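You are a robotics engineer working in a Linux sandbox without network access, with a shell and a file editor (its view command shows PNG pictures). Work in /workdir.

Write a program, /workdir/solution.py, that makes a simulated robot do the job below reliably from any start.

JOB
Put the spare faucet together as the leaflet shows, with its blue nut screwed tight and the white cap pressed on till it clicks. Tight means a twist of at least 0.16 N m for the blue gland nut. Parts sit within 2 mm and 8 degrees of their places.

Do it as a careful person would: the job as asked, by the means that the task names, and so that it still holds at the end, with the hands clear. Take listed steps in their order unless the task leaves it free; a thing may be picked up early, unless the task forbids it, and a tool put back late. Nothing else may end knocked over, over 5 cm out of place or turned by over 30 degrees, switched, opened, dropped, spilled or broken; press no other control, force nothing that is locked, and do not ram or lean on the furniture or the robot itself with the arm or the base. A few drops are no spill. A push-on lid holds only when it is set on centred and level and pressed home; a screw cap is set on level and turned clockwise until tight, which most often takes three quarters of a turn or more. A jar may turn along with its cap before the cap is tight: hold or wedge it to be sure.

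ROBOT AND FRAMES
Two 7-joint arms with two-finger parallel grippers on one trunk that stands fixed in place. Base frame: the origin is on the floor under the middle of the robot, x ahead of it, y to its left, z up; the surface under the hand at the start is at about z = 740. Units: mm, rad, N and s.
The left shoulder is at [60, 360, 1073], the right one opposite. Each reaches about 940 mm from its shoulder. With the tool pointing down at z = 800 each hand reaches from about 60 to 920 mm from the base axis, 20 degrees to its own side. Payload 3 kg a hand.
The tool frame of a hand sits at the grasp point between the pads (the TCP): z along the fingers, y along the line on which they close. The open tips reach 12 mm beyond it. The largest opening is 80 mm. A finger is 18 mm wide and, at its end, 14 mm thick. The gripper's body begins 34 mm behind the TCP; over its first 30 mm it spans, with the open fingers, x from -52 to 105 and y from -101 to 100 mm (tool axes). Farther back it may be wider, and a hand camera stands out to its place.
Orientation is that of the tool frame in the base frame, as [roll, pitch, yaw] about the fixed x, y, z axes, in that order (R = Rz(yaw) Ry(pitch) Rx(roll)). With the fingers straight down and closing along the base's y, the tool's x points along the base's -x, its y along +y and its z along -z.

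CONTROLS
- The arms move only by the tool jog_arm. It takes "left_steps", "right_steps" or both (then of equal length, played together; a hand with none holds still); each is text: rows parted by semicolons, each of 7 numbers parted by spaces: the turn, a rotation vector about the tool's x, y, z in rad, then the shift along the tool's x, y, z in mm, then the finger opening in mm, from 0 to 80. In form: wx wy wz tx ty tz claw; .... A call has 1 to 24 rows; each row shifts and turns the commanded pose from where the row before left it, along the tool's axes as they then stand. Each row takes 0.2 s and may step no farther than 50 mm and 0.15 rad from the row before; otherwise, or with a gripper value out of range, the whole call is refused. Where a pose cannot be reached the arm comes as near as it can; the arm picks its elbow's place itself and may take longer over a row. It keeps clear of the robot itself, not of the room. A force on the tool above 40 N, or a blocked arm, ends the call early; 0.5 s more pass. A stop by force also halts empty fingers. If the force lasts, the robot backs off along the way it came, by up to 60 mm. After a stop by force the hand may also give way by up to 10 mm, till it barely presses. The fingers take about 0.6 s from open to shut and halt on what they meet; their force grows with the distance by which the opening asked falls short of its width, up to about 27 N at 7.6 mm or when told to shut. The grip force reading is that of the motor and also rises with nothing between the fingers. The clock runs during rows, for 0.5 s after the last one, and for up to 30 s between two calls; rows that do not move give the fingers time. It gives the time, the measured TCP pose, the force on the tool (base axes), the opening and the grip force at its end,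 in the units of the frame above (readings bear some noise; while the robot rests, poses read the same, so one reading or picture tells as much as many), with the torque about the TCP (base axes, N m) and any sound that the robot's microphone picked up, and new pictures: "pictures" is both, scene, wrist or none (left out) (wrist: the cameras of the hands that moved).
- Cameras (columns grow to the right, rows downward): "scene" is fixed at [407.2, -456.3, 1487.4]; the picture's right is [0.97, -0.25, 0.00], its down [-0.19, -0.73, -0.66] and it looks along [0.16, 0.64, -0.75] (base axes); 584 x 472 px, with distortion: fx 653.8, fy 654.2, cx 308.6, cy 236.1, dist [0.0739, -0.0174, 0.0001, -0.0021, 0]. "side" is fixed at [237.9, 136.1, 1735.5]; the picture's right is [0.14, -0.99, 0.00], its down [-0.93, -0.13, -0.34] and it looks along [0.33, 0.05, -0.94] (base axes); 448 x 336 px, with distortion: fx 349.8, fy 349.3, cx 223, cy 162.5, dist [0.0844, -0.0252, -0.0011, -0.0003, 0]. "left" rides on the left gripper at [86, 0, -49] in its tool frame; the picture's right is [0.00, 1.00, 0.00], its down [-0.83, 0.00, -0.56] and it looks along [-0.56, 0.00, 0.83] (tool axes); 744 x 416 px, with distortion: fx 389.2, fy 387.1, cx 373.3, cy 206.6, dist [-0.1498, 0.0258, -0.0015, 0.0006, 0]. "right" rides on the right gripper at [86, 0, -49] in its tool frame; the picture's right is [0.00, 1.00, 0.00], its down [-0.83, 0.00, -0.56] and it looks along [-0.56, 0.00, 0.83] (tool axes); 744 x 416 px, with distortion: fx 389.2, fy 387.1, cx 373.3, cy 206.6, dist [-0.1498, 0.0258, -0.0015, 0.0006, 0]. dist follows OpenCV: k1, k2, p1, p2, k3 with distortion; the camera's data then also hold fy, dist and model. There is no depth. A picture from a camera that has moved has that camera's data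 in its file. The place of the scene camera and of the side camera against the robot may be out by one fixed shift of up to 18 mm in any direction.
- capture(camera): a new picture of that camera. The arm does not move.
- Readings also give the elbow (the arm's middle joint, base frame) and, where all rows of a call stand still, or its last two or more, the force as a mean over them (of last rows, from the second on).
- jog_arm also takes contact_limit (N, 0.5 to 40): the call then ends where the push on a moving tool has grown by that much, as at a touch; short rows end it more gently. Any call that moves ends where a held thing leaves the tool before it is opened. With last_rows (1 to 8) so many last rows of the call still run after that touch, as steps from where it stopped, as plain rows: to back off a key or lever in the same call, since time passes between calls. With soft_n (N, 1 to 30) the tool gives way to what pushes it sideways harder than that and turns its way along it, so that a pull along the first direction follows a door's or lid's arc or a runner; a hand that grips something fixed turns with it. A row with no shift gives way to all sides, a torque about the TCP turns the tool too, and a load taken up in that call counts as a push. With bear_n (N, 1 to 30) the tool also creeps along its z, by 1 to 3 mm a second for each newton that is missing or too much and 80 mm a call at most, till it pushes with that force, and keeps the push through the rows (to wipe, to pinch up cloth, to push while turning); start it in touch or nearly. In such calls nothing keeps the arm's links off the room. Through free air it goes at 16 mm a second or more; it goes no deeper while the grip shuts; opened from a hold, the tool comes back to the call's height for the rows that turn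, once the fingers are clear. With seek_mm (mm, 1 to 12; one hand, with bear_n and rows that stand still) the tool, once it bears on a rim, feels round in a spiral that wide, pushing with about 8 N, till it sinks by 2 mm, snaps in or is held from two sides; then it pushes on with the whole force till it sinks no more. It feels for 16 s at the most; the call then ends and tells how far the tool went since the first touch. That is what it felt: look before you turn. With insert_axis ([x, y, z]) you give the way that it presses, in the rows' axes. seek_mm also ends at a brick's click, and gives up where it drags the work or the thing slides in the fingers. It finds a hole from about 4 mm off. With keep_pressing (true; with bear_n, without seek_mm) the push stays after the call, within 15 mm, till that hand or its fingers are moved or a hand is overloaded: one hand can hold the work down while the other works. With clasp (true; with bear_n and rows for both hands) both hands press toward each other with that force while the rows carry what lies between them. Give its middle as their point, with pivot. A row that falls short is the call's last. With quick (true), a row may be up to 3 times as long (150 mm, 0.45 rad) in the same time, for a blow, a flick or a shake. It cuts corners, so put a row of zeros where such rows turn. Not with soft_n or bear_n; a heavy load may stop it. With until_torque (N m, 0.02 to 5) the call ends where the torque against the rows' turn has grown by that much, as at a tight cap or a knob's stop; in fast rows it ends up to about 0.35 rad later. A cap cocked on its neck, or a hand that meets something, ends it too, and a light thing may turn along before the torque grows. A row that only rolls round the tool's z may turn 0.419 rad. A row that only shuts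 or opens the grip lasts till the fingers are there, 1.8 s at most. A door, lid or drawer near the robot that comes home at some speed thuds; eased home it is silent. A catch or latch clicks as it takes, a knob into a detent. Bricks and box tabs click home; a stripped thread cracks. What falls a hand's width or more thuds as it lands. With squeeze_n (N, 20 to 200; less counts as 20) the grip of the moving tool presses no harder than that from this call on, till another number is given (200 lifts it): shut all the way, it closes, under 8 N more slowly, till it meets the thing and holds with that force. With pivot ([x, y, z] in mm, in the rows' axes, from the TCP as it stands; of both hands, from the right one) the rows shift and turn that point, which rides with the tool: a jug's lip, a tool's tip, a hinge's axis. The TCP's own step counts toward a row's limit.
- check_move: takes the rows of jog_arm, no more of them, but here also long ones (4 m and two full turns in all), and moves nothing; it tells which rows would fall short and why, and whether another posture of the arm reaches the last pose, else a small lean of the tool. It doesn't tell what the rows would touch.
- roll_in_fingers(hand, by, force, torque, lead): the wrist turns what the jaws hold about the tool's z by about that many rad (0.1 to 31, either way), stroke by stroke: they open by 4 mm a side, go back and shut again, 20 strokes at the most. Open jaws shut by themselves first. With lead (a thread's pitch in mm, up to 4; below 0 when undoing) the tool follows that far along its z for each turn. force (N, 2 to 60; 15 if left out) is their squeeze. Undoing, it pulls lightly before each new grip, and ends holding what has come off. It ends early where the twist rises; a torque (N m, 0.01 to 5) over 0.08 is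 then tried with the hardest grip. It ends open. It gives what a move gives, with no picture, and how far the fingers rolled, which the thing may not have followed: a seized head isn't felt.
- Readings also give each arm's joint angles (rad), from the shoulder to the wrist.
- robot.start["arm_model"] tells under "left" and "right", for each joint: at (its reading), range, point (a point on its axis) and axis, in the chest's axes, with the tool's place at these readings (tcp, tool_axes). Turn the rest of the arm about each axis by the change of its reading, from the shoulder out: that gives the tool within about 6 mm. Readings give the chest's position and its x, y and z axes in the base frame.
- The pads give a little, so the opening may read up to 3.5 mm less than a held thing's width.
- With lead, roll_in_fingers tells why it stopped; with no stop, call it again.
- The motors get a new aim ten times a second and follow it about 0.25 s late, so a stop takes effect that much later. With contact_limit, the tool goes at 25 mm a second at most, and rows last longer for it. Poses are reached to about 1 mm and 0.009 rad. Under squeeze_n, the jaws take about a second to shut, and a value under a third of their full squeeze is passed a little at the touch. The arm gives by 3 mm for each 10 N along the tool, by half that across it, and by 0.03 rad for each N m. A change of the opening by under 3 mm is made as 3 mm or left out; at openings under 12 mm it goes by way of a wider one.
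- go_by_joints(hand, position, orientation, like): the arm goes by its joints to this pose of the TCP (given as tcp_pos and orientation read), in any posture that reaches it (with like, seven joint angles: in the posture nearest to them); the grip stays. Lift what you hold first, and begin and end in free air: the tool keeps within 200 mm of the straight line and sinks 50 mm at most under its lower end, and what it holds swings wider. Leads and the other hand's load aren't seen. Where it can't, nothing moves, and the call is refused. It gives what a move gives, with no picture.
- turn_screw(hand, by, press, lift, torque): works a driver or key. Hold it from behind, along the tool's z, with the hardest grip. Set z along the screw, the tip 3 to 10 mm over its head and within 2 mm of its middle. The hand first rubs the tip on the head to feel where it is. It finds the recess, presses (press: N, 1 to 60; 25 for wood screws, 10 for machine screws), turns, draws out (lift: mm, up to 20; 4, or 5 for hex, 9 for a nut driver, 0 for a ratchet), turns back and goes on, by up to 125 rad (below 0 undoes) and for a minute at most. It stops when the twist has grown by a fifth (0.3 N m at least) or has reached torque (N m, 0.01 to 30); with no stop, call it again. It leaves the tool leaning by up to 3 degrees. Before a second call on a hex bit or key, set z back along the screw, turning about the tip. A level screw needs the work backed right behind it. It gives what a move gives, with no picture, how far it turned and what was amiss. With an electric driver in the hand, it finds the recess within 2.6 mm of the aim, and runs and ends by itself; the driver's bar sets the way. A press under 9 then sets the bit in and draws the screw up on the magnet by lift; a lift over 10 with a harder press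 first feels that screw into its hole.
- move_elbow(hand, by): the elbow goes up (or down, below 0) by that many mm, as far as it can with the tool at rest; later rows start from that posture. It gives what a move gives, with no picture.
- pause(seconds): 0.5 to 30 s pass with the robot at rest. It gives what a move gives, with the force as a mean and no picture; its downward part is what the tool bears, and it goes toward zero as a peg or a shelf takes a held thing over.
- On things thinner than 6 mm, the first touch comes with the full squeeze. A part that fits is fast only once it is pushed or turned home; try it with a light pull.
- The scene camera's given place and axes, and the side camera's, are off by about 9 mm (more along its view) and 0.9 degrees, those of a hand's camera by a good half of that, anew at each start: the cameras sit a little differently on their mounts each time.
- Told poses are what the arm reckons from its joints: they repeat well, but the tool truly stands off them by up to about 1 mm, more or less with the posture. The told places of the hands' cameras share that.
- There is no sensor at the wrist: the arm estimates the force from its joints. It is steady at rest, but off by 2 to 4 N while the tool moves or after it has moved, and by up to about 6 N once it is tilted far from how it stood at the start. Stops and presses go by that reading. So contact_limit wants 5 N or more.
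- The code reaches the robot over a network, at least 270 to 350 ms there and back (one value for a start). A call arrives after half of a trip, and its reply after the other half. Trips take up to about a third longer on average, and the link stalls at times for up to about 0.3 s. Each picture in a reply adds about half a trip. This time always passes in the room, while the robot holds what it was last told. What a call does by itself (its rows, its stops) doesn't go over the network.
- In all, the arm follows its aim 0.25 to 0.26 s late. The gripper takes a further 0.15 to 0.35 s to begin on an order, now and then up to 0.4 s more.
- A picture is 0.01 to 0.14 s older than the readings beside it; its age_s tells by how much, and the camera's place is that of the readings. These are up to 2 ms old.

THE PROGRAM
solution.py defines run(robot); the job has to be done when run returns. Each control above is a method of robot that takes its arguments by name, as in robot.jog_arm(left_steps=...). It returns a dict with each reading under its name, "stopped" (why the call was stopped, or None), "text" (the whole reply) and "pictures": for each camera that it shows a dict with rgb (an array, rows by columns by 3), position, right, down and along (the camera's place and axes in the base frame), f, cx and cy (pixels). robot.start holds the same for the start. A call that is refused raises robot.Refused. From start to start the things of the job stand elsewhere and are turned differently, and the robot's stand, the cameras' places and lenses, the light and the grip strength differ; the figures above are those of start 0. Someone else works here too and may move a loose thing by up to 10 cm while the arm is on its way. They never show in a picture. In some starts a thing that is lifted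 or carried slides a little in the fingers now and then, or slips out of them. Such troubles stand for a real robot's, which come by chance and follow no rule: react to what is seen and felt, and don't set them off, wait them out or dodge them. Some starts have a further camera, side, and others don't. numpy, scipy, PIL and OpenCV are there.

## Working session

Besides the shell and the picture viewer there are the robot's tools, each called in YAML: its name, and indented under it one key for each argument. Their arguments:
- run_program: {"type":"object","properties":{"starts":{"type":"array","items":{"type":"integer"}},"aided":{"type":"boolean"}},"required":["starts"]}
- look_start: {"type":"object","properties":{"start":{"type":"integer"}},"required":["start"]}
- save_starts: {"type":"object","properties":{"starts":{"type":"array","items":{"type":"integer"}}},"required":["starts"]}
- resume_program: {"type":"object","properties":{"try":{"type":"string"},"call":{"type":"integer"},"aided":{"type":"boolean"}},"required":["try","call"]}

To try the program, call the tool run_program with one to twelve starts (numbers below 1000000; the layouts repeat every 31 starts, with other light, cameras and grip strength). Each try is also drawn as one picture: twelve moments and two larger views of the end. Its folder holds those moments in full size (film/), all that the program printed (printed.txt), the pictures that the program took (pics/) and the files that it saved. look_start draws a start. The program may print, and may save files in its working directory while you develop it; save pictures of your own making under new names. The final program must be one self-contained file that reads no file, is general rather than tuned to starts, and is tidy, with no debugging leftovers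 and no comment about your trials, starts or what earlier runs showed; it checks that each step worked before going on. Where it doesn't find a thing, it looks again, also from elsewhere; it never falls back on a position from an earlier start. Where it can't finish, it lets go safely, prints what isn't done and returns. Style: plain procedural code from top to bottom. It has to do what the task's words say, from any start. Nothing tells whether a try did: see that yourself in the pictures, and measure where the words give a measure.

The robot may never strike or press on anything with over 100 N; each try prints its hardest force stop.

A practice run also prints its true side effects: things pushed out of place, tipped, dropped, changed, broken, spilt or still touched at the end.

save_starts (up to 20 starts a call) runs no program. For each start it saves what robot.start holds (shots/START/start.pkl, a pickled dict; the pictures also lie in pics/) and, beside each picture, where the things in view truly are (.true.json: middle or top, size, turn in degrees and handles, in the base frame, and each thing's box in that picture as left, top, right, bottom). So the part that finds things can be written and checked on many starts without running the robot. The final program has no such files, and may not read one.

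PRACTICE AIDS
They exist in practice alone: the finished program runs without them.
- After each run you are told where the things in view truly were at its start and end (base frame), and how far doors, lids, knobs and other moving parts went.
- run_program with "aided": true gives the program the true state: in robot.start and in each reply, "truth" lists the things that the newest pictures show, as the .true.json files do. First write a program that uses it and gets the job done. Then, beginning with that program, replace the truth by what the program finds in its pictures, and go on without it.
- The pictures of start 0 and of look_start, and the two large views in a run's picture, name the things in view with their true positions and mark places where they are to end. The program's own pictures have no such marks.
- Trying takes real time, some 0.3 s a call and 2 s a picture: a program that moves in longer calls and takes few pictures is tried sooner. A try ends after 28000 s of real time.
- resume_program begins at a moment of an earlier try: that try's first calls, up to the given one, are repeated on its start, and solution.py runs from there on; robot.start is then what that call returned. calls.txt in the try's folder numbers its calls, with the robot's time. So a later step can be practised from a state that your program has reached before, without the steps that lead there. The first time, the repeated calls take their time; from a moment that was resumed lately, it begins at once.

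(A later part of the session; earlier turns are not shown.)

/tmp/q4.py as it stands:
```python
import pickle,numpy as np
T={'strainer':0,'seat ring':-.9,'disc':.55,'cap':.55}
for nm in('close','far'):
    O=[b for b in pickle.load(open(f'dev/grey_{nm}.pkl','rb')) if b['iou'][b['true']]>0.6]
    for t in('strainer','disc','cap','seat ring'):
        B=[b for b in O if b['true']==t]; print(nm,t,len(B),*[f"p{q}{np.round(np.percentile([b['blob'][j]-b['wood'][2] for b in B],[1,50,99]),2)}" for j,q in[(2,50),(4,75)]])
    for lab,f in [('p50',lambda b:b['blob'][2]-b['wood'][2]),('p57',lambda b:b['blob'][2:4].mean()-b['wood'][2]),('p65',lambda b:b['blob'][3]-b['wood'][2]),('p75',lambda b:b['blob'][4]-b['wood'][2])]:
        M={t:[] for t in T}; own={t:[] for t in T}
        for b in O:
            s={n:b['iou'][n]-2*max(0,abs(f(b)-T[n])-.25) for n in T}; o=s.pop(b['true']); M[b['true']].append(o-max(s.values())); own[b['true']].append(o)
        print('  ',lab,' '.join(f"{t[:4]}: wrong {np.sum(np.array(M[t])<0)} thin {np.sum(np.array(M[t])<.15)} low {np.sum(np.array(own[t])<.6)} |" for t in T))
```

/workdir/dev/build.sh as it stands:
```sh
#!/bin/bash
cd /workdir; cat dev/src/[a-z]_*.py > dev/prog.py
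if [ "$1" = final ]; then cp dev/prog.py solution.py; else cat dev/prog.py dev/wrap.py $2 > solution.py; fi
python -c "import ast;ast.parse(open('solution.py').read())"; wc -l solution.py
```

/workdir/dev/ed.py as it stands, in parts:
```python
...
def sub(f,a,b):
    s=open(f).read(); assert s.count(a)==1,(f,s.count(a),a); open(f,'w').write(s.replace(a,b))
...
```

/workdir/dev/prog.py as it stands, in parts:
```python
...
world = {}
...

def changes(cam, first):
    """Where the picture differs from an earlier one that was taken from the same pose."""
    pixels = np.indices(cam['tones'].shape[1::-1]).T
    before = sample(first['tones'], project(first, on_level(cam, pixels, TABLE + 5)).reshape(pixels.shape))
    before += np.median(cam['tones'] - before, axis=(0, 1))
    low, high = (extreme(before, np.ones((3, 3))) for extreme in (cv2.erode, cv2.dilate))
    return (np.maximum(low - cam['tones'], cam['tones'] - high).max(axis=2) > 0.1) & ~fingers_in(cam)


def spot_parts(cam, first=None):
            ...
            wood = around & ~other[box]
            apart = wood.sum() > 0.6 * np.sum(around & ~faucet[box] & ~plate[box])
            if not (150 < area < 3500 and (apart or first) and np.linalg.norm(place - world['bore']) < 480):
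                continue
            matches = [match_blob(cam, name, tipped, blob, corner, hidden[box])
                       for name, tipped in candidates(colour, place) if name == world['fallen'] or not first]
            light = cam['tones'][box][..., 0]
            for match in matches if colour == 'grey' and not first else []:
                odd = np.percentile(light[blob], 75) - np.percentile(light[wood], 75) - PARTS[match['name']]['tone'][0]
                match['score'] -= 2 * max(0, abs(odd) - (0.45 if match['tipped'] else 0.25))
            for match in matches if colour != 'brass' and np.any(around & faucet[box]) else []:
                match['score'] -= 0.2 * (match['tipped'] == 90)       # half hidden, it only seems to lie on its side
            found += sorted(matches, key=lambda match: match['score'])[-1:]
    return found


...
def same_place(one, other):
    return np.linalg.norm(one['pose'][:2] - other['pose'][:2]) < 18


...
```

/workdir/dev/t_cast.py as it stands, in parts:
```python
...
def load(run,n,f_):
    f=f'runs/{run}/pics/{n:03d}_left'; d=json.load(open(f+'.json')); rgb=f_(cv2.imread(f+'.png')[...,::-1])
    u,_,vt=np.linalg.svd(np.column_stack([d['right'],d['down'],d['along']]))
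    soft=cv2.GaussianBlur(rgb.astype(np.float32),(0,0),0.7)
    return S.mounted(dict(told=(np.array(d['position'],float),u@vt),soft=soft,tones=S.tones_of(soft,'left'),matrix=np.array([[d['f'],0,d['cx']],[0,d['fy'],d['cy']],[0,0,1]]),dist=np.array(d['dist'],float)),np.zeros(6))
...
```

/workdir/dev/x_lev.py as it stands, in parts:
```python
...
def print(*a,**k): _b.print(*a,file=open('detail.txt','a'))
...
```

```bash
cd /workdir; cat dev/src/d_plan.py
```

```text
# ---------------------------------------------------------------- choosing a grip

def clearance(points, p, yaw, lean, opening):
    """How near the hand in this pose comes to any of the points, up to 60."""
    half = opening / 2
    finger = [[(-9, half, -8), (9, half + 15, TIP)], [(-11, half, -34), (11, half + 28, -8)]]
    x, y, z = (frame(yaw, lean).T @ (points - p).T).astype(np.float32)
    low, high = np.float32(finger + HAND).transpose(1, 2, 0)[..., None]
    gaps = (np.maximum(np.maximum(low[k] - q, q - high[k]), 0) for k, q in enumerate((x, np.abs(y), z)))
    return float(np.sqrt(sum(gap * gap for gap in gaps).min(initial=60 ** 2)))


def obstacles(but=None, near=None):
    others = [part_points(name, part)[::3] for name, part in world['parts'].items() if name != but]
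    points = np.vstack([world['fixed']] + others)
    return points if near is None else points[np.linalg.norm(points[:, :2] - near[:2], axis=1) < 300]


def unmap(name):
    """A part that the first looks missed stands in the map as a small obstacle of its own; take that out."""
    gaps = cdist(world['fixed'][:, :2], part_points(name, world['parts'][name])[::3, :2]).min(axis=1)
    if gaps.min() < 5 and not np.any((gaps > 45) & (gaps < 55)):
        world['fixed'] = world['fixed'][gaps > 45]


def hidden_share(name, p, yaw, lean):
    """How much of the part's rim the faucet hides from the camera of a hand in this pose."""
    radius, _, top = PARTS[name]['drums'][0]
    camera = p + frame(yaw, lean) @ CAMERA
    rim = arc(radius, top, 0, 165, 12)[0] + world['parts'][name]['pose'][:3] - camera
    others = world['faucet'] - camera
    along = others @ rim.T / np.sum(rim ** 2, axis=1)
    aside = np.sum(others ** 2, axis=1)[:, None] - along ** 2 * np.sum(rim ** 2, axis=1)
    return np.mean(np.any((aside < 4 ** 2) & (along < 1), axis=0))


def over_tips(lean):
    """The height of the TCP over the lowest corner of the fingertips."""
    return TIP * np.cos(np.radians(lean)) + 8.5 * np.sin(np.radians(abs(lean)))


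def fitting_yaw(name, turned):
    """The hand's yaw over the faucet when it holds the part turned by so much against itself."""
    middle = bearing('left', world['bore']) if world['lean'] else 0
    if name == 'disc':                    # its windows lie across the spout
        return middle + wrap(world['spout'] + 90 - turned - middle, 180)
    if name == 'lever':
        return wrap(world['spout'] - turned)
    return wrap(world['spout'], 90) if name == 'spindle' else 0.0


def possible_grips(name):
    """Ways to hold the part, whatever the room: the place of the fingertips against it, the hand's
    yaw and lean, the lean to set it down with, the width held and a price for being awkward."""
    yaw, tipped = world['parts'][name]['pose'][3], world['parts'][name]['tipped']
    width, tips, radius = PARTS[name]['width'], PARTS[name]['tips'], PARTS[name]['drums'][0][0]
    leans = {world['lean'], 0, 9, 16, 24, 31, -12, -24, -34, -42, -49}
    turns, lowest = range(0, 360, 10), tips if name == 'spindle' else 2
    if tipped == 90 and name == 'lever':  # on its edge, by the flats of its handle
        for lean, end, turn in itertools.product(leans, (0, 180), (0, 20, -20)):
            yield (0, 0, 5), yaw + end + turn, lean, lean, HANDLE[2] + 1, abs(lean) + abs(turn)
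        return
    if tipped == 90:
        turns = (yaw, yaw + 180)
        tips = lowest = 2 if name == 'spindle' else max(2, radius - 9)
    if tipped and name == 'lever':        # stood on the end of its handle, it topples the right way up
        yield (0, 0, lowest), yaw, 32, -80, width, -100
    elif tipped:                          # rocking the hand turns the part by a quarter
        for turn in turns[:1] if tipped == 90 and name in ('spindle', *FACES) else turns:
            yield (0, 0, lowest), turn, -48, 32, width, -100
    if tipped == 90:                      # gripped askew, it turns itself in line
        turns = [yaw + turn for turn in range(0, 360, 20) if name != 'spindle' or abs(wrap(turn, 180)) <= 20]
    if name == 'lever':                   # by its handle, or by its hub; far askew, a finger pushes the handle round
        for lean, end in itertools.product(leans, (0, 180)):
            yield 40 * spin(yaw)[:, 0] + (0, 0, 1.5), yaw + end, lean, lean, 14, 20 + abs(lean)
            for turn in (0, 8, -8, 18, -18):
                yield (0, 0, tips), yaw + end + turn, lean, lean, width, abs(lean) + 0.3 * abs(turn)
            for turn in (28, -28, 38, -38, 48, -48):
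                yield spin(yaw + turn) @ (-4, 0, tips), yaw + end + turn, lean, lean, width + 1.5, abs(lean) + abs(turn)
    else:
        for lean, turn in itertools.product(leans, turns):
            steep = abs(lean) > STEEP
            for back in (0, 8 if name == 'spindle' else 5)[:1 + (steep and tipped != 90)]:
                place = (0, 0, lowest if steep else tips) - back * np.sign(lean) * spin(turn)[:, 0]
                awkward = abs(lean + 30) + 3 * abs(wrap(turn - yaw, 180)) if tipped == 90 else abs(lean) + 2 * back
                yield place, turn, lean, lean, width, awkward


def over_grip(grip, height):
    """The place that high over the grip on the hand's way in, which slants with a steep lean."""
    back = 0.85 * height * np.tan(np.radians(grip['lean'])) * (abs(grip['lean']) > STEEP)
    return grip['p'] + spin(grip['yaw']) @ (-back, 0, height)


def reachable_grips(name):
    """The grips that a hand can reach, with their prices. A direct one takes the part straight on to the faucet."""
    part, grips = world['parts'][name], list(possible_grips(name))
    if part.get('rough'):
        grips = [grip for grip in grips if grip[2] == grip[3]]
    if near_plate(part['pose'], 40) and part['pose'][2] == TABLE:          # shallow grips clear the plate
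        grips += [((*tips[:2], PLATE[1, 2] + 2.6), *rest, price + 150) for tips, *rest, price in grips if tips[2] < 7]
    for (tips, yaw, lean, release, width, price), hand in itertools.product(grips, SHOULDER):
        p = part['pose'][:3] + tips + (0, 0, over_tips(lean))
        middle = bearing(hand, p) - 40 * SIDE[hand]
        yaw = middle + wrap(yaw - middle)
        grip = dict(hand=hand, p=p, yaw=yaw, lean=lean, release=release, width=width)
        if not (in_reach(hand, p, yaw, lean) and in_reach(hand, over_grip(grip, 55), yaw, lean)):
            continue
        final = fitting_yaw(name, wrap(part['pose'][3] - yaw))
        usual = np.allclose(tips, (0, 0, PARTS[name]['tips'])) and not (part['tipped'] or part.get('rough'))
        grip['direct'] = (hand == 'left' and lean == world['lean'] and usual and not near_plate(part['pose'], 10)
                          and abs(final) <= 70 and in_reach(hand, on_axis(40), final, lean))
        price += 0.15 * abs(final) if grip['direct'] else 100 + 15 * (hand == 'right')
        price += 0.1 * abs(yaw - bearing(hand, p))
        price += 60 * sum(same_grip(grip, failed, 25) for failed in world['failed'])
        price -= 60 * under_way(grip)
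        for gap, dearer in [(17, 0), (10, 25)]:
            yield dict(grip, price=price + dearer, opening=width + gap)


def room_for(grip, points):
    """The least clearance on the hand's way in and as it shuts. Where that way begins, nothing may be over the hand."""
    room = 60
    for height, fingers in [(0, 'opening'), (55, 'opening'), (0, 'width'), (18, 'opening'), (36, 'opening')]:
        if room > 0:
            among = np.vstack([points, world['under']]) if height == 55 else points
            room = min(room, clearance(among, over_grip(grip, height), grip['yaw'], grip['lean'], grip[fingers]))
    return room


def choose_grip(name):
    """The cheapest grip, with a price also on being short of room or of sight; None if there is none."""
    points, best = obstacles(name, world['parts'][name]['pose']), None
    for grip in sorted(reachable_grips(name), key=lambda grip: grip['price']):
        if best and grip['price'] >= best['price']:
            break
        room = room_for(grip, points)
        if room > 2.5 - under_way(grip):
            grip['price'] += 3 * max(0, 20 - room) + 20 * max(0, 8 - room)
            grip['price'] += 250 * hidden_share(name, over_grip(grip, 40), grip['yaw'], grip['lean'])
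            if not best or grip['price'] < best['price']:
                best = grip
    return best


def same_grip(one, other, angle):
    return (one['hand'] == other['hand'] and np.linalg.norm(one['p'][:2] - other['p'][:2]) < 8
            and abs(one['yaw'] - other['yaw']) < angle and abs(one['lean'] - other['lean']) < angle / 2)


def under_way(grip):
    """Whether the hand already stands on its way in to this grip."""
    arm = dict(world[grip['hand']], hand=grip['hand'])
    return same_grip(dict(grip, p=over_grip(grip, arm['p'][2] - grip['p'][2])), arm, 3)


def way_out(name, grip):
    """The shortest shift over the table after which the hand can take the part back along its way in."""
    points, own = obstacles(name, grip['p']), part_points(name, world['parts'][name])[::3]
    tall = points[points[:, 2] > TABLE + 22]
    tall -= np.clip(tall[:, 2:] - own[:, 2].max(), 0, 55) * (over_grip(grip, 1) - grip['p'])      # as the part passes
    for far, direction in itertools.product(range(0, 100, 6), range(0, 360, 30)):
        shift = spin(direction) @ (far, 0, min(far, 3))
        if (cdist(tall[:, :2], (own + shift)[:, :2]).min(initial=99) > 5
                and room_for(dict(grip, p=grip['p'] + shift, opening=grip['width']), points) > 1.4
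                and all(clearance(points, grip['p'] + share * shift, grip['yaw'], grip['lean'], grip['width']) > 1.4
                        for share in (0.33, 0.67))):
            return shift
    raise Trouble('it is hemmed in')


# ---------------------------------------------------------------- taking and setting down

def search(name):
    """Look for the part all over the table, from other places each time.

    Lying on or against something of its colour, it shows only as a change, which gives a rough place.
    """
    world['fallen'] = name
    for shift, turn in SURVEYS:
        if name in note_parts(survey(shift, turn)):
            return
    matches = []
    for first in world['first']:
        travel('left', *first['stance'])
        matches += spot_parts(shoot('left'), first)
    matches = [match for match in matches
               if match['score'] > 0.45 and not any(same_place(match, part) for part in world['parts'].values())]
    if not matches:
        raise Lost(f'the {name} is nowhere to be seen')
    world['parts'][name] = dict(max(matches, key=lambda match: match['score']), rough=True)


def look_closely(cam, name):
    """Spot and measure the part in a picture. A fit counts for less where the part was not also spotted."""
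    before, spotted = world['parts'][name], note_parts([cam])
    seen = name in spotted
    replaced = not seen and any(same_place(before, other) for other in spotted.values())
    if world['parts'][name]['tipped'] == 90 or replaced:
        return dict(quality=float(seen))
    sight = measure_part(cam, name, [world['parts'][name]['pose'], before['pose']][:1 + seen])
    sight['quality'] -= 0.15 * (not seen)
    if sight['quality'] > 0.35:
        world['parts'][name]['pose'] = sight['pose']
    return sight


def inspect(name):
    """Find out how a part lies that may have fallen: on its side from straight above, upside down from a slant."""
    hand, place = 'left', world['parts'][name]['pose'][:3]
    az = bearing(hand, place)
    p, yaw, lean = view_pose(place, 180, az - (180 if distance(hand, place) > 700 else 90), -32)
    world[hand]['opening'] = 80
    travel(hand, drawn_in(hand, p, yaw, lean), yaw, lean)
    note_parts([shoot(hand)])
    world['fallen'] = None
    if world['parts'][name]['tipped'] == 90 or name not in FACES:
        return
    for turn in (0, -60, 60, -120, -180):
        p = world['parts'][name]['pose'][:3] + (0, 0, 50)
        travel(hand, drawn_in(hand, p, az + turn, 0), az + turn, 0)
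        cam = shoot(hand)
        sight = look_closely(cam, name)
        if sight['quality'] > 0.45:
            world['parts'][name]['tipped'] = 180 * upside_down(cam, name, sight['pose'])
            return


def approach(name):
    """Bring a hand over the part, until two looks agree on how to grip it or its place can be had only roughly."""
    grip, looks, unclear = None, 0, []
    for count in range(12):
        if name not in world['parts']:
            search(name)
            if any(same_place(world['parts'][name], part) for part in unclear):
                world['parts'][name]['rough'] = True
        rough = world['parts'][name].get('rough')
        if name == world['fallen'] and not rough:
            inspect(name)
        unmap(name)
        last, grip = grip, choose_grip(name)
        if not grip:
            raise Trouble('no hand can get at it')
        hand = grip['hand']
        looks = looks + 1 if last and same_grip(grip, last, 5) else 0
        if looks == 2 and np.linalg.norm(grip['p'] - last['p']) < 3:
            return grip
        if last and not looks and count > 2:          # a grip given up grows dearer, so that the choice comes to rest
            world['failed'].append(last)
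        if looks:
            looks = 1
            low = 22 + grip['lean'] + max(0, world[hand]['mount'][2])
            move_exactly(hand, over_grip(grip, low if grip['direct'] else 50), grip['yaw'])
        else:
            world['failed'].append(grip)
            if not (world[hand].get('calibrated') or world['parts'][name]['tipped'] == 90 or rough):
                calibrate(hand, world['parts'][name]['pose'], lambda cam, _: look_closely(cam, name))
            world[hand]['opening'] = grip['opening']
            travel(hand, over_grip(grip, 55), grip['yaw'], grip['lean'])
            world['failed'].pop()
        if rough:
            return grip
        if look_closely(shoot(hand), name)['quality'] <= 0.35:
            unclear.append(world['parts'].pop(name))
            grip = None
    raise Trouble('it was not seen clearly')


def square_spindle(p):
    """Shut the fingers on the spindle's square, which turns it in line with them unless they jam on its corners."""
    hand, points = 'left', obstacles('spindle', p)
    yaw, lean, opening = (world[hand][key] for key in ('yaw', 'lean', 'opening'))
    lower(hand, p)
    for turn in (0, 30, -30):
        if turn and not (in_reach(hand, p, yaw + turn, lean) and clearance(points, p, yaw + turn, lean, opening) > 2.5):
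            continue
        move_exactly(hand, p, yaw + turn)
        square = abs(set_fingers(hand, 0) - SQUARE) < 1
        if square and turn:
            move(hand, p, yaw)
        set_fingers(hand, opening)
        if square:
            return
    raise Trouble('its square could not be turned')


def grasp(name, grip):
    """Go down on the part and shut the fingers. One that is not held as expected has to be set down and looked at."""
    hand, p, part = grip['hand'], grip['p'], world['parts'][name]
    lower(hand, p)
    width = set_fingers(hand, 0)
    if not 4 < width < 2 * PARTS[name]['drums'][0][0] + 2:
        set_fingers(hand, grip['opening'])
        raise Trouble('the fingers did not shut on it')
    unsure = part.get('rough') or abs(width - grip['width']) > 2.5
    if unsure:
        grip = dict(grip, width=width, release=grip['lean'], direct=False)
    if unsure or part['tipped'] or near_plate(p, 10):
        world['fallen'] = name
    del world['parts'][name]
    here, axes = measured(hand)
    world['held'] = dict(grip, name=name, tipped=part['tipped'], turned=part['pose'][3] - grip['yaw'],
                         offset=(part['pose'][:3] - here) @ axes * (1, 0, 1),
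                         points=(part_points(name, part) - here) @ axes)


def take(name):
    """Grip the part and lift it. Returns whether it can go straight on to the faucet."""
    grip = approach(name)
    world['failed'].append(grip)
    hand, p, out = grip['hand'], grip['p'], way_out(name, grip)
    world[hand]['retreat'] = over_grip(grip, 55)
    move(hand, over_grip(grip, 22), grip['yaw'])
    if name == 'spindle' and grip['direct']:          # held by its square: turned in the bore, it drags the disc
        p = p + (0, 0, 14)
        square_spindle(p)
        grip = dict(grip, p=p, width=SQUARE)
    grasp(name, grip)
    world['failed'].clear()
    if out.any():
        move(hand, p + (0, 0, 3))
        move(hand, p + out)
    retreat = world[hand].pop('retreat')
    if abs(grip['lean']) > STEEP:
        move(hand, retreat + out)
    rise(hand)
    return world['held']['direct']


def let_go():
    held = world.pop('held')
    set_fingers(held['hand'], held['width'] + 17)
    rise(held['hand'])


def free_spots():
    """Bare places on the table within the left hand's easy reach, the roomiest first."""
    grid = level_grid(MAP_CORNER, MAP_SIZE, CELL, TABLE)[::4, ::4]
    bare = ndimage.distance_transform_edt(np.pad(world['bare'], 1))[1:-1:4, 1:-1:4] * CELL
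    near = np.linalg.norm(grid - world['bore'], axis=2) < 400
    spots = grid[(bare > 45) & near & (np.abs(distance('left', grid) - 630) < 100)]
    points = obstacles()
    gaps = cdist(spots[:, :2], points[:, :2]) - 60 * (points[:, 2] > TABLE + 30)
    far = np.linalg.norm(spots - on_axis(-105) + (170, 0, 0), axis=1)
    return spots[np.argsort(0.05 * far - np.minimum(gaps.min(axis=1), 100))]


def landings():
    """Poses of the hand that put the held part on a free spot, each with how the part then lies."""
    held = world['held']
    hand, name, lean = held['hand'], held['name'], held['release']
    tipped, turned = held['tipped'], held['turned']
    if lean != held['lean']:
        tipped, turned = (0, 180) if name == 'lever' else (tipped - 90, 0)
    for spot, turn in itertools.product(free_spots(), (0, 40, -40, 80, -80)):
        yaw = az = bearing(hand, spot)
        if lean < -60:
            yaw -= 90 * SIDE[hand]
        elif name == 'lever' or tipped:
            wanted = bearing('left', spot) - 90 if tipped else world['spout']
            yaw += SIDE[hand] * np.clip(wrap(SIDE[hand] * (wanted - turned - az) + 40) - 40, -170, 100)
        yaw += turn
        axes = frame(yaw, lean)
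        p = spot - np.r_[(axes @ held['offset'])[:2], min((held['points'] @ axes[2]).min(), -over_tips(lean) - 3)]
        if (in_reach(hand, p, yaw, lean) and distance(hand, wrist_at(p, yaw, lean)) > 450
                and clearance(obstacles(name, p), p, yaw, lean, held['width'] + 17) > 15):
            yield p, yaw, dict(pose=np.r_[spot, yaw + turned], tipped=tipped)


def set_down():
    """Put the held part on a free spot, where the next grip is a good one."""
    held, choices = world['held'], []
    hand, name = held['hand'], held['name']
    for p, yaw, part in itertools.islice(landings(), 40):
        world['parts'][name] = part
        choices.append(((choose_grip(name) or dict(price=np.inf))['price'], p, yaw, part))
        if choices[-1][0] < 60:
            break
    if not choices:
        raise Trouble('there is no free spot on the table')
    _, p, yaw, world['parts'][name] = min(choices, key=lambda choice: choice[0])
    travel(hand, p + (0, 0, 15), yaw, held['release'])
    move(hand, p - (0, 0, 1), step=2, contact_limit=6)
    if name == 'lever' and held['tipped'] == 90:      # one finger pushes it over
        set_fingers(hand, 30)
        move(hand, p + (0, 0, 8))
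        move(hand, p + spin(yaw) @ (0, 28, 8))
    let_go()
```

```bash
cd /workdir; python /tmp/q4.py; cat dev/t_grey.py; cat runs/077_start7041/printed.txt | head -30
```

```text
close strainer 163 p50[-0.56  0.01  0.36] p75[-0.02  0.24  0.56]
close disc 177 p50[0.15 0.56 0.84] p75[0.34 0.62 0.89]
close cap 192 p50[0.07 0.54 0.82] p75[0.42 0.62 0.85]
close seat ring 148 p50[-1.45 -0.95 -0.66] p75[-1.19 -0.85 -0.61]
   p50 stra: wrong 9 thin 9 low 5 | seat: wrong 0 thin 0 low 9 | disc: wrong 8 thin 12 low 3 | cap: wrong 4 thin 9 low 4 |
   p57 stra: wrong 8 thin 12 low 5 | seat: wrong 0 thin 0 low 3 | disc: wrong 2 thin 4 low 1 | cap: wrong 1 thin 2 low 1 |
   p65 stra: wrong 13 thin 19 low 10 | seat: wrong 0 thin 0 low 1 | disc: wrong 0 thin 1 low 1 | cap: wrong 0 thin 0 low 0 |
   p75 stra: wrong 48 thin 73 low 15 | seat: wrong 0 thin 0 low 0 | disc: wrong 0 thin 0 low 1 | cap: wrong 0 thin 0 low 0 |
far strainer 171 p50[-0.33 -0.12  0.07] p75[-0.1   0.05  0.26]
far disc 185 p50[0.32 0.5  0.64] p75[0.45 0.58 0.68]
far cap 210 p50[0.33 0.48 0.57] p75[0.46 0.56 0.65]
far seat ring 182 p50[-1.25 -0.97 -0.76] p75[-1.08 -0.9  -0.72]
   p50 stra: wrong 0 thin 0 low 0 | seat: wrong 0 thin 0 low 4 | disc: wrong 1 thin 7 low 0 | cap: wrong 0 thin 0 low 0 |
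   p57 stra: wrong 0 thin 0 low 0 | seat: wrong 0 thin 0 low 1 | disc: wrong 1 thin 4 low 0 | cap: wrong 0 thin 0 low 0 |
   p65 stra: wrong 0 thin 0 low 0 | seat: wrong 0 thin 0 low 0 | disc: wrong 1 thin 2 low 0 | cap: wrong 0 thin 0 low 0 |
   p75 stra: wrong 0 thin 4 low 0 | seat: wrong 0 thin 0 low 0 | disc: wrong 1 thin 2 low 0 | cap: wrong 0 thin 0 low 0 |
"""for grey blobs in recorded pictures with known truth: overlap of each model and brightness statistics"""
import sys,glob,pickle,cv2,numpy as np
sys.path.insert(0,'/workdir'); import solution as S
from scipy import ndimage
from multiprocessing import Pool
KEY={'strainer':'strainer','seat ring':'seat ring','disc':'valve disc','cap':'lever cap'}
def feats(cam,truth):
    out=[]; mb=S.match_blob; last={}
    def spy(cam,name,tipped,blob,corner,hidden):
        m=mb(cam,name,tipped,blob,corner,hidden); k=tuple(corner)
        if k not in last:
            box=(slice(corner[1],corner[1]+blob.shape[0]),slice(corner[0],corner[0]+blob.shape[1])); light=cam['tones'][box][...,0]
            around=ndimage.binary_dilation(blob,iterations=7)&~ndimage.binary_dilation(blob,iterations=3); wood=around&~S.not_wood(cam['tones'][box])
            last[k]=dict(p=m['pose'][:2].copy(),iou={},blob=np.percentile(light[blob],[10,25,50,65,75,85,95]),wood=np.percentile(light[wood],[25,50,75,90]),far=np.linalg.norm(cam['position']-m['pose'][:3]))
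        last[k]['iou'][name]=m['score']; return m
    S.match_blob=spy; S.candidates=lambda colour,place:[(n,0) for n in KEY if colour=='grey']
    try: S.spot_parts(cam)
    finally: S.match_blob=mb
    for b in last.values():
        t=[n for n,p in truth.items() if np.linalg.norm(b['p']-p)<12]
        if t: out.append(dict(b,true=t[0]))
    return out
def one(f):
    try: d=pickle.load(open(f,'rb'))
    except Exception: return []
    if not d['truth'] or 'spout' not in d['world'] or 'wood' not in d['arm']: return []
    p=dict(d['pic']); p['rgb']=cv2.imdecode(p['rgb'],1)
    class R:
        def capture(s,camera): return {'pictures':{camera:p}}
    S.world.update(d['world']); S.world.update(robot=R(),fallen=None); S.world[d['hand']]=d['arm']
    truth={n:np.array(t['centre'][:2]) for n,k in KEY.items() for t in d['truth'] if k in t['name'] and t['centre'][2]<750 and t['tilt']<5}
    return [dict(b,f=f) for b in feats(S.shoot(d['hand']),truth)]
if __name__=='__main__':
    seen={}
    for r in sorted(glob.glob('runs/0[3-6]*_start*')):
        if glob.glob(r+'/p020*.pkl'): seen[r.split('start')[1]]=r
    fs=[f for r in seen.values() for n in('strainer','seatring','disc','cap') for f in sorted(glob.glob(f'{r}/p*_{n}_approach.pkl'))[:2]+sorted(glob.glob(f'{r}/p*_{n}_inspect.pkl'))[:2]]
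    with Pool(2) as p: O=sum(p.map(one,fs),[])
    pickle.dump(O,open('dev/grey.pkl','wb')); print(len(fs),len(O))
fitting the strainer: no hand can get at it
fitting the strainer: no hand can get at it
fitting the strainer: no hand can get at it
fitting the strainer: no hand can get at it
fitting the strainer: no hand can get at it
fitting the strainer: no hand can get at it
fitting the strainer: no hand can get at it
fitting the strainer: no hand can get at it
fitting the strainer: no hand can get at it
fitting the strainer: no hand can get at it
fitting the strainer: no hand can get at it
fitting the strainer: no hand can get at it
fitting the strainer: no hand can get at it
```

```bash
cd /workdir; cat runs/077_start7030/printed.txt; sed -n 300,360p runs/077_start7030/calls.txt | cut -c1-200
```

```text
fitting the nut: stopped in row 5 (left hand): the force on the tool passed its limit at 40 N (the readings are from after the stop); the commanded pose is now the measured one
300 438.9 s jog_arm
301 439.9 s jog_arm
302 441.0 s jog_arm
303 442.0 s jog_arm
304 447.6 s jog_arm
305 449.4 s jog_arm
306 451.0 s jog_arm
307 452.4 s jog_arm
308 455.8 s jog_arm
309 456.8 s jog_arm
310 457.9 s jog_arm
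311 458.2 s capture
312 464.4 s jog_arm
313 466.0 s jog_arm
314 467.0 s jog_arm
315 468.1 s jog_arm
316 468.4 s capture
317 470.0 s jog_arm
318 471.0 s jog_arm
319 471.4 s capture
320 473.2 s jog_arm
321 475.0 s jog_arm
322 476.0 s jog_arm
323 477.0 s jog_arm
324 479.1 s jog_arm
325 481.1 s jog_arm
326 484.1 s jog_arm
327 485.1 s jog_arm
328 486.1 s jog_arm
329 487.1 s jog_arm
330 488.1 s jog_arm
331 489.1 s jog_arm
332 494.7 s jog_arm
333 496.4 s jog_arm
334 497.9 s jog_arm
335 500.9 s jog_arm
336 502.9 s jog_arm
337 505.8 s jog_arm
338 507.2 s jog_arm
339 509.2 s jog_arm
340 510.4 s jog_arm
341 512.1 s jog_arm
342 512.4 s capture
343 514.1 s jog_arm
344 514.4 s capture
345 516.2 s jog_arm
346 518.0 s jog_arm
347 520.3 s jog_arm
348 522.3 s jog_arm
349 525.0 s jog_arm
350 525.9 s jog_arm
351 527.0 s jog_arm
352 532.6 s jog_arm
353 534.9 s jog_arm
354 536.5 s jog_arm
355 537.9 s jog_arm
356 541.3 s jog_arm
357 542.4 s jog_arm
358 542.6 s capture
359 545.2 s jog_arm
360 547.6 s jog_arm
```

```bash
cd /workdir; ls runs/077_start7030 | head; ls runs/077_start7030/film; cat dev/pl.py; python dev/pl.py 077_start7030 340 392; cat dev/wrap.py
```

```text
calls.txt
film
film.png
pics
printed.txt
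solution.py
00_0s.png
01_40s.png
02_79s.png
03_104s.png
04_150s.png
05_212s.png
06_294s.png
07_404s.png
08_562s.png
09_660s.png
10_775s.png
11_892s.png
import glob,json,sys
r=glob.glob(f'/workdir/runs/{sys.argv[1]}*')[0]; lo,hi=int(sys.argv[2]),int(sys.argv[3])
for f in sorted(glob.glob(r+'/pics/*.json'),key=lambda s:int(s.split('/')[-1].split('_')[0])):
    if 'true' in f: continue
    n=int(f.split('/')[-1].split('_')[0]); d=json.load(open(f))
    if lo<=n<=hi: print(f'{n}{f.split("_")[-1][0]}',*[round(v) for v in d['position']],end=' | ')
print()
353l 764 26 985 | 358l 705 230 852 | 361l 705 230 828 | 386l 491 86 851 | 388l 490 87 827 | 


# ======== development logging (not part of the program)
import pickle as _pickle, sys as _sys, time as _time
_KEY={'strainer':'strainer','seat ring':'seat ring','disc':'valve disc','spindle':'spindle','packing ring':'packing','nut':'gland','lever':'faucet lever','cap':'lever cap'}
_log={'n':0,'truth':{}}
class _Spy:
    def __init__(s,r): s.r=r; s.start=r.start; s.Refused=r.Refused
    def __getattr__(s,k):
        f=getattr(s.r,k)
        def g(**kw):
            r=f(**kw); _log['call']=_log.get('call',0)+1
            if isinstance(r,dict) and 'left_tcp_pos' in r and k!='capture':
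                h='right' if 'right_steps' in kw or kw.get('hand')=='right' else 'left'; fr=_sys._getframe(1); st=[]
                while fr and fr.f_code.co_name!='run': st.append(fr.f_code.co_name); fr=fr.f_back
                A=Rotation.from_euler('xyz',r[h+'_orientation']).as_matrix()
                open('log.txt','a').write(f"{_log['call']} {r['clock']} {'<'.join(st[1:5])} {h[0]} {r[h+'_tcp_pos']} y{np.degrees(np.arctan2(-A[0,1],A[1,1])):.1f} l{np.degrees(np.arcsin(-A[2,0])):.1f} F{r[h+'_contact_force']} Tz{r[h+'_wrist_torque'][2]} o{r[h+'_opening']} e{np.round(r[h+'_elbow']).astype(int)} { {a:b for a,b in kw.items() if 'steps' not in a} or ''} {r.get('heard') or ''} {(r.get('stopped') or '')[:110]}\n")
            if k=='capture':
                fr=_sys._getframe(2); fr=fr.f_back if fr.f_code.co_name=='debug_shot' else fr; h=kw['camera']; tag=fr.f_code.co_name; name=world['todo'][0].replace(' ','') if world.get('todo') else 'end'
                for t in r.get('truth',[]): _log['truth'][t['name']]=t
                p=dict(r['pictures'][h]); p['rgb']=cv2.imencode('.png',p['rgb'])[1]
                W={q:world[q] for q in ('held','bore','lean','spout','parts','todo','fallen') if q in world}
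                _log['n']+=1
                _pickle.dump(dict(pic=p,hand=h,arm=dict(world[h]),reply={a:b for a,b in world['reply'].items() if a not in('pictures','arm_model','truth')},truth=r.get('truth'),world=W),open(f"p{_log['n']:03d}_{name}_{tag}.pkl",'wb'))
                if 'held' in world and r.get('truth'):
                    H=world['held']; t=[t for t in r['truth'] if _KEY[H['name']] in t['name']]
                    if t:
                        t=t[0]; P,A=measured(h); c=np.array(t['centre'],float)
                        if H['name']=='lever': c-=28.5*spin(t['yaw'])[:,0]
                        c[2]-=t['size'][2]/2 if t['tilt']<1 else PARTS[H['name']]['drums'][-1][2]/2
                        e=(c-P)@A-H['offset']
                        if (np.abs(e).max()>1.9 or t['tilt']>2) and not H['tipped']: print('   ~slid',H['name'],tag,_log['n'],np.round(e,1),'tilt',t['tilt'],'yaw',round(wrap(t['yaw']-world[h]['yaw']-H['turned'])))
            elif isinstance(r,dict):
                if k=='move_elbow': _log['el']=_log.get('el',0)+1; False and print('   ~elbow',world['reply'][kw['hand']+'_elbow'],r[kw['hand']+'_elbow'],r['stopped'],round(r['clock']-world['reply']['clock'],1),np.round(np.array(r[kw['hand']+'_tcp_pos'])-world['reply'][kw['hand']+'_tcp_pos'],1))
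                if r.get('heard'): print('   ~heard',r['heard'],r['clock'])
                if r.get('stopped') and 'as much as was asked' not in r['stopped'] and 'torque grew' not in r['stopped'] and 'it sank' not in r['stopped'] and k=='jog_arm': print('   ~stop',r['clock'],r['stopped'][:150],r['left_tcp_pos'],r['left_opening'])
                _log['elbow']=max(_log.get('elbow',(0,0)),(round(r['left_elbow'][1]),r['clock'])); _log['q7']=max(_log.get('q7',0),abs(r['left_joint angles'][6]) if k=='jog_arm' else 0)
            return r
        return g
def debug_shot(hand): shoot(hand)
_run=run; _choose=choose_grip; _prepare=prepare
def choose_grip(name):
    c=_choose(name)
    if not c or 'held' in world: return c
    k=(name,c['hand'],c['lean'],c['direct'],round(c['yaw']/8),round(c['p'][0]/20))
    k=(name,c['hand'],c['lean'],c['direct'],round(c['yaw']/25),round(c['p'][0]/50))
    if k!=_log.get('c') and not c['direct']: print('  plan',name,c['hand'][0],round(c['yaw']),round(c['lean']),'' if c['direct'] else f"relay {c['release']} w{c['width']}",*np.round(world['parts'][name]['pose'][[0,1,3]]).astype(int),world['parts'][name]['tipped'] or '')
    _log['c']=k; return c
def prepare(*a):
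    _prepare(*a); print('prepared',np.round(world['bore'][:2],1),round(world['spout'],1),'lean',world['lean'],'missing',[n for n in PARTS if n not in world['parts']])
    _pickle.dump({k:v for k,v in world.items() if k not in('robot','reply')},open('world.pkl','wb'))
def run(robot):
    t=_time.process_time()
    try: _run(_Spy(robot))
    finally: print('END',_log.get('el'),'elbow',_log.get('elbow'),'q7',_log.get('q7'),'cpu',round(_time.process_time()-t),'pics',_log['n'],'todo',world.get('todo'))
```

```bash
cd /workdir; cat dev/x_res.py; cat dev/ld.py; cat dev/ed.py; cat dev/t_tone.py | head -50
```

```text
def _run(robot):
    world.clear()
    world.update(robot=robot, reply=robot.start, parts={}, todo=list(PARTS), failed=[], fixed=np.zeros((0, 3)), brought=None, fallen=None, screwed=0.0, heard='')
    for hand in SHOULDER:
        world[hand] = dict(opening=80.0, mount=np.zeros(6)); adopt_pose(hand)
    world['todo']=list(PARTS)[list(PARTS).index(_FROM):]
    persist('prep',prepare, SURVEYS); world['brought']=_FROM; world['parts'].pop(_FROM,None)
    for name in world['todo'][:_COUNT]:
        persist(f'fitting the {name}', fit, [[name]] * 8)
        if name in FINISH: persist(f'finishing the {name}', FINISH[name], [[]] * 3)
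        world['todo'].remove(name)
import sys,glob,json,cv2,numpy as np
sys.path.insert(0,'/workdir'); import solution as S
def load(run,n,hand='left'):
    f=f'runs/{run}/pics/{n:03d}_{hand}'; d=json.load(open(f+'.json')); rgb=cv2.imread(f+'.png')[...,::-1]
    u,_,vt=np.linalg.svd(np.column_stack([d['right'],d['down'],d['along']]))
    soft=cv2.GaussianBlur(rgb.astype(np.float32),(0,0),0.7)
    cam=dict(told=(np.array(d['position'],float),u@vt),soft=soft,tones=S.tones_of(soft,hand),matrix=np.array([[d['f'],0,d['cx']],[0,d['fy'],d['cy']],[0,0,1]]),dist=np.array(d['dist'],float))
    return S.mounted(cam,S.world[hand]['mount'])
if __name__=='__main__':
    S.world['left']=dict(mount=np.zeros(6)); run='070_start7011'
    c=load(run,12); print('wood',S.world['left']['wood'])
    cams=[load(run,n) for n in (37,40,44,48,54,61,66)]
    pose=np.r_[S.spot_bore(load(run,33))[1],0]; sights=[]
    for c in cams:
        s=S.measure_bore(S.mounted(c,S.world['left']['mount']),pose); sights.append(s); m,pose,e=S.solve_mount(sights); S.world['left']['mount']=m; print(s['quality'],pose,e)
    S.world['bore']=pose[:3]
    cams=[S.mounted(c,m) for c in cams]
    pts=S.arc(45,-30,180,10,5)[0]+pose[:3]
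    for c in cams: print(np.round(S.sample(c['tones'],S.project(c,pts)),2).tolist(), np.round(S.sample(c['soft'],S.project(c,pts))[2]))
A,B,C,D,E_=['/workdir/dev/src/'+n for n in('a_head.py','b_move.py','c_see.py','d_plan.py','e_steps.py')]
def sub(f,a,b):
    s=open(f).read(); assert s.count(a)==1,(f,s.count(a),a); open(f,'w').write(s.replace(a,b))
def fn(f,name,new):
    """replace a whole top-level function"""
    import re
    s=open(f).read(); m=re.search(r'^def '+name+r'\(.*?(?=^\S|\Z)',s[s.index('def '+name+'('):],re.S|re.M)
    i=s.index('def '+name+'('); j=re.search(r'\n\n\n(?=\S)|\Z',s[i:]).start()+i
    tail=s[j:]
    if not new: tail=tail.lstrip('\n')
    open(f,'w').write(s[:i]+new.strip('\n')+(tail if tail or not new else '\n\n\n'))
"""replay the first looks of each run: wood estimate, spout / rim tones"""
import sys,glob,json,pickle,numpy as np
sys.path.insert(0,'/workdir/dev'); from ld import *
from multiprocessing import Pool
def one(run):
    fs=sorted(int(f.split('/')[-1].split('_')[0]) for f in glob.glob(f'runs/{run}/pics/*_left.json'))[1:13]
    if len(fs)<12: return None
    S.world.clear(); S.world['left']=dict(mount=np.zeros(6))
    cams=[load(run,n) for n in fs]
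    if not (cams[0]['position'][2]>1050 and cams[11]['position'][2]<960): return None
    pose=np.r_[S.spot_bore(cams[4])[1],0]; sights=[]; sc=[S.spot_bore(c)[0] for c in cams[:5]]
    for c in cams[5:]:
        s=S.measure_bore(S.mounted(c,S.world['left']['mount']),pose)
        if s['quality']>0.35: sights.append(s); m,pose,e=S.solve_mount(sights); S.world['left']['mount']=m
    if len(sights)<5: return None
    S.world['bore']=pose[:3]; cams=[S.mounted(c,m) for c in cams]
    pts=S.arc(45,-30,180,8,9)[0]+pose[:3]
    sp=np.vstack([S.sample(c['tones'],S.project(c,pts)) for c in cams[5:]])
    rim=np.vstack([S.sample(c['tones'],S.project(c,S.arc(16.3,0,0,180)[0]+pose[:3])) for c in cams[5:]])
    return dict(run=run,fs=fs,mount=m,bore=pose[:3],wood=S.world['left']['wood'],sp=sp,rim=rim,score=sc,dirw=S.direction_of(cams[5:],'brass',45,-30))
if __name__=='__main__':
    seen={}
    for r in sorted(glob.glob('runs/0[3-9]*_start*')): 
        if len(glob.glob(r+'/pics/*_left.json'))>14: seen.setdefault(r.split('start')[1],r[5:])
    with Pool(8) as p: R=[r for r in p.map(one,list(seen.values())) if r]
    pickle.dump(R,open('dev/tone.pkl','wb')); print(len(R),len(seen))
    R.sort(key=lambda r:np.median(r['sp'][:,1]))
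    for r in R[:14]+R[-4:]:
        print(r['run'],np.round(r['wood'],2),'spout',np.round(np.percentile(r['sp'][:,1],[10,50]),2),np.round(np.percentile(r['sp'][:,2],[50,90]),2),'rim',np.round(np.percentile(r['rim'][:,1],[10,50]),2),np.round(np.percentile(r['rim'][:,2],[50,90]),2),np.round(r['dirw'],0),np.round(max(r['score'][:4]),2),np.round(r['score'][4],2))
```

View /workdir/runs/077_start7030/film.png

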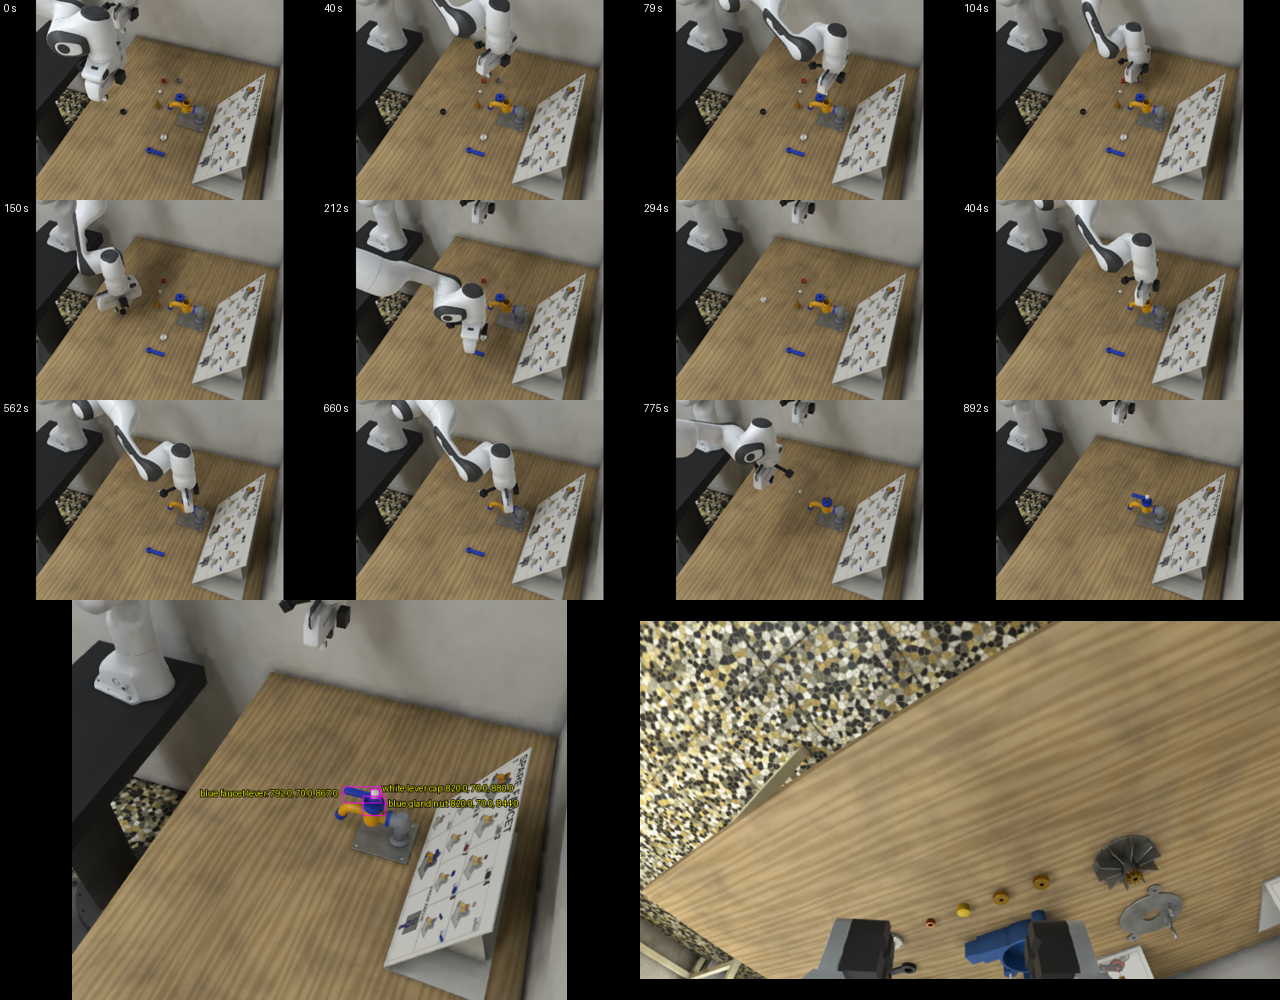

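```bash
cd /workdir; cat > /tmp/q5.py <<'E'
import pickle,numpy as np
T={'strainer':0,'seat ring':-.9,'disc':.55,'cap':.55}
for nm in('close','far'):
    O=[b for b in pickle.load(open(f'dev/grey_{nm}.pkl','rb')) if b['iou'][b['true']]>0.6]
    for lab,f in [('p65',lambda b:b['blob'][3]-b['wood'][2]),('p75',lambda b:b['blob'][4]-b['wood'][2])]:
        for t in T:
            M=[];own=[]
            for b in O:
                if b['true']!=t: continue
                s={n:b['iou'][n]-2*max(0,abs(f(b)-T[n])-.25) for n in T}; o=s.pop(t); M.append(o-max(s.values())); own.append(o)
            print(nm,lab,t,len(M),'margin',np.round(np.sort(M)[:10],2),'pct',np.round(np.percentile(M,[10,25,50]),2),'own',np.round(np.sort(own)[:4],2))
E
python /tmp/q5.py
```

```text
close p65 strainer 163 margin [-0.45 -0.43 -0.42 -0.38 -0.38 -0.35 -0.27 -0.15 -0.12 -0.12] pct [0.13 0.29 0.4 ] own [0.38 0.38 0.4  0.42]
close p65 seat ring 148 margin [0.7  0.73 0.82 0.84 0.87 0.94 0.95 1.   1.02 1.02] pct [1.05 1.18 1.31] own [0.58 0.66 0.73 0.73]
close p65 disc 177 margin [0.   0.15 0.17 0.17 0.21 0.22 0.22 0.23 0.24 0.24] pct [0.29 0.35 0.4 ] own [0.55 0.65 0.68 0.75]
close p65 cap 192 margin [0.31 0.33 0.34 0.34 0.37 0.39 0.4  0.4  0.4  0.41] pct [0.44 0.48 0.49] own [0.67 0.7  0.76 0.77]
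close p75 strainer 163 margin [-0.6  -0.6  -0.59 -0.53 -0.5  -0.48 -0.47 -0.3  -0.27 -0.26] pct [-0.16 -0.03  0.22] own [0.22 0.27 0.34 0.36]
close p75 seat ring 148 margin [0.64 0.67 0.74 0.75 0.78 0.8  0.86 0.92 0.94 0.94] pct [0.99 1.09 1.23] own [0.66 0.69 0.73 0.75]
close p75 disc 177 margin [0.16 0.17 0.21 0.24 0.24 0.25 0.25 0.26 0.26 0.26] pct [0.3  0.36 0.4 ] own [0.53 0.64 0.68 0.71]
close p75 cap 192 margin [0.33 0.33 0.34 0.34 0.37 0.39 0.4  0.4  0.4  0.41] pct [0.44 0.48 0.49] own [0.67 0.7  0.76 0.78]
far p65 strainer 171 margin [0.23 0.28 0.29 0.3  0.33 0.35 0.39 0.39 0.41 0.41] pct [0.46 0.6  0.71] own [0.73 0.74 0.75 0.76]
far p65 seat ring 182 margin [1.01 1.07 1.09 1.09 1.1  1.1  1.1  1.11 1.11 1.15] pct [1.24 1.34 1.4 ] own [0.68 0.68 0.71 0.72]
far p65 disc 185 margin [-0.05  0.15  0.15  0.15  0.16  0.16  0.17  0.17  0.17  0.18] pct [0.21 0.32 0.38] own [0.67 0.77 0.77 0.78]
far p65 cap 210 margin [0.34 0.35 0.35 0.35 0.35 0.36 0.38 0.38 0.39 0.39] pct [0.42 0.44 0.46] own [0.71 0.73 0.74 0.74]
far p75 strainer 171 margin [0.02 0.09 0.14 0.15 0.22 0.22 0.23 0.23 0.24 0.28] pct [0.37 0.48 0.59] own [0.72 0.73 0.74 0.75]
far p75 seat ring 182 margin [0.99 1.05 1.05 1.06 1.07 1.07 1.07 1.08 1.08 1.11] pct [1.2  1.29 1.35] own [0.68 0.68 0.71 0.72]
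far p75 disc 185 margin [-0.05  0.15  0.15  0.15  0.16  0.16  0.17  0.17  0.17  0.18] pct [0.21 0.33 0.38] own [0.67 0.77 0.77 0.78]
far p75 cap 210 margin [0.34 0.35 0.35 0.35 0.35 0.36 0.38 0.38 0.39 0.39] pct [0.42 0.44 0.46] own [0.71 0.73 0.74 0.74]
```

```bash
cd /workdir; python - <<'E'
import sys; sys.path.insert(0,'dev')
from ed import *
sub(C,"odd = np.percentile(light[blob], 75) - np.percentile(light[wood], 75)","odd = np.percentile(light[blob], 65) - np.percentile(light[wood], 75)")
sub(C,"""            found += sorted(matches, key=lambda match: match['score'])[-1:]
""","""            found += sorted(matches, key=lambda match: match['score'] + 0.5 * awaited(match['name'], place))[-1:]
""")
sub(C,'''def changes(cam, first):''','''def awaited(name, place):
    """Whether this is the part to be fitted next, and it was last seen at this place."""
    return name == world['todo'][0] and name in world['parts'] and same_place(dict(pose=place), world['parts'][name])


def changes(cam, first):''')
E
dev/build.sh dev
```

```text
1545 solution.py
```

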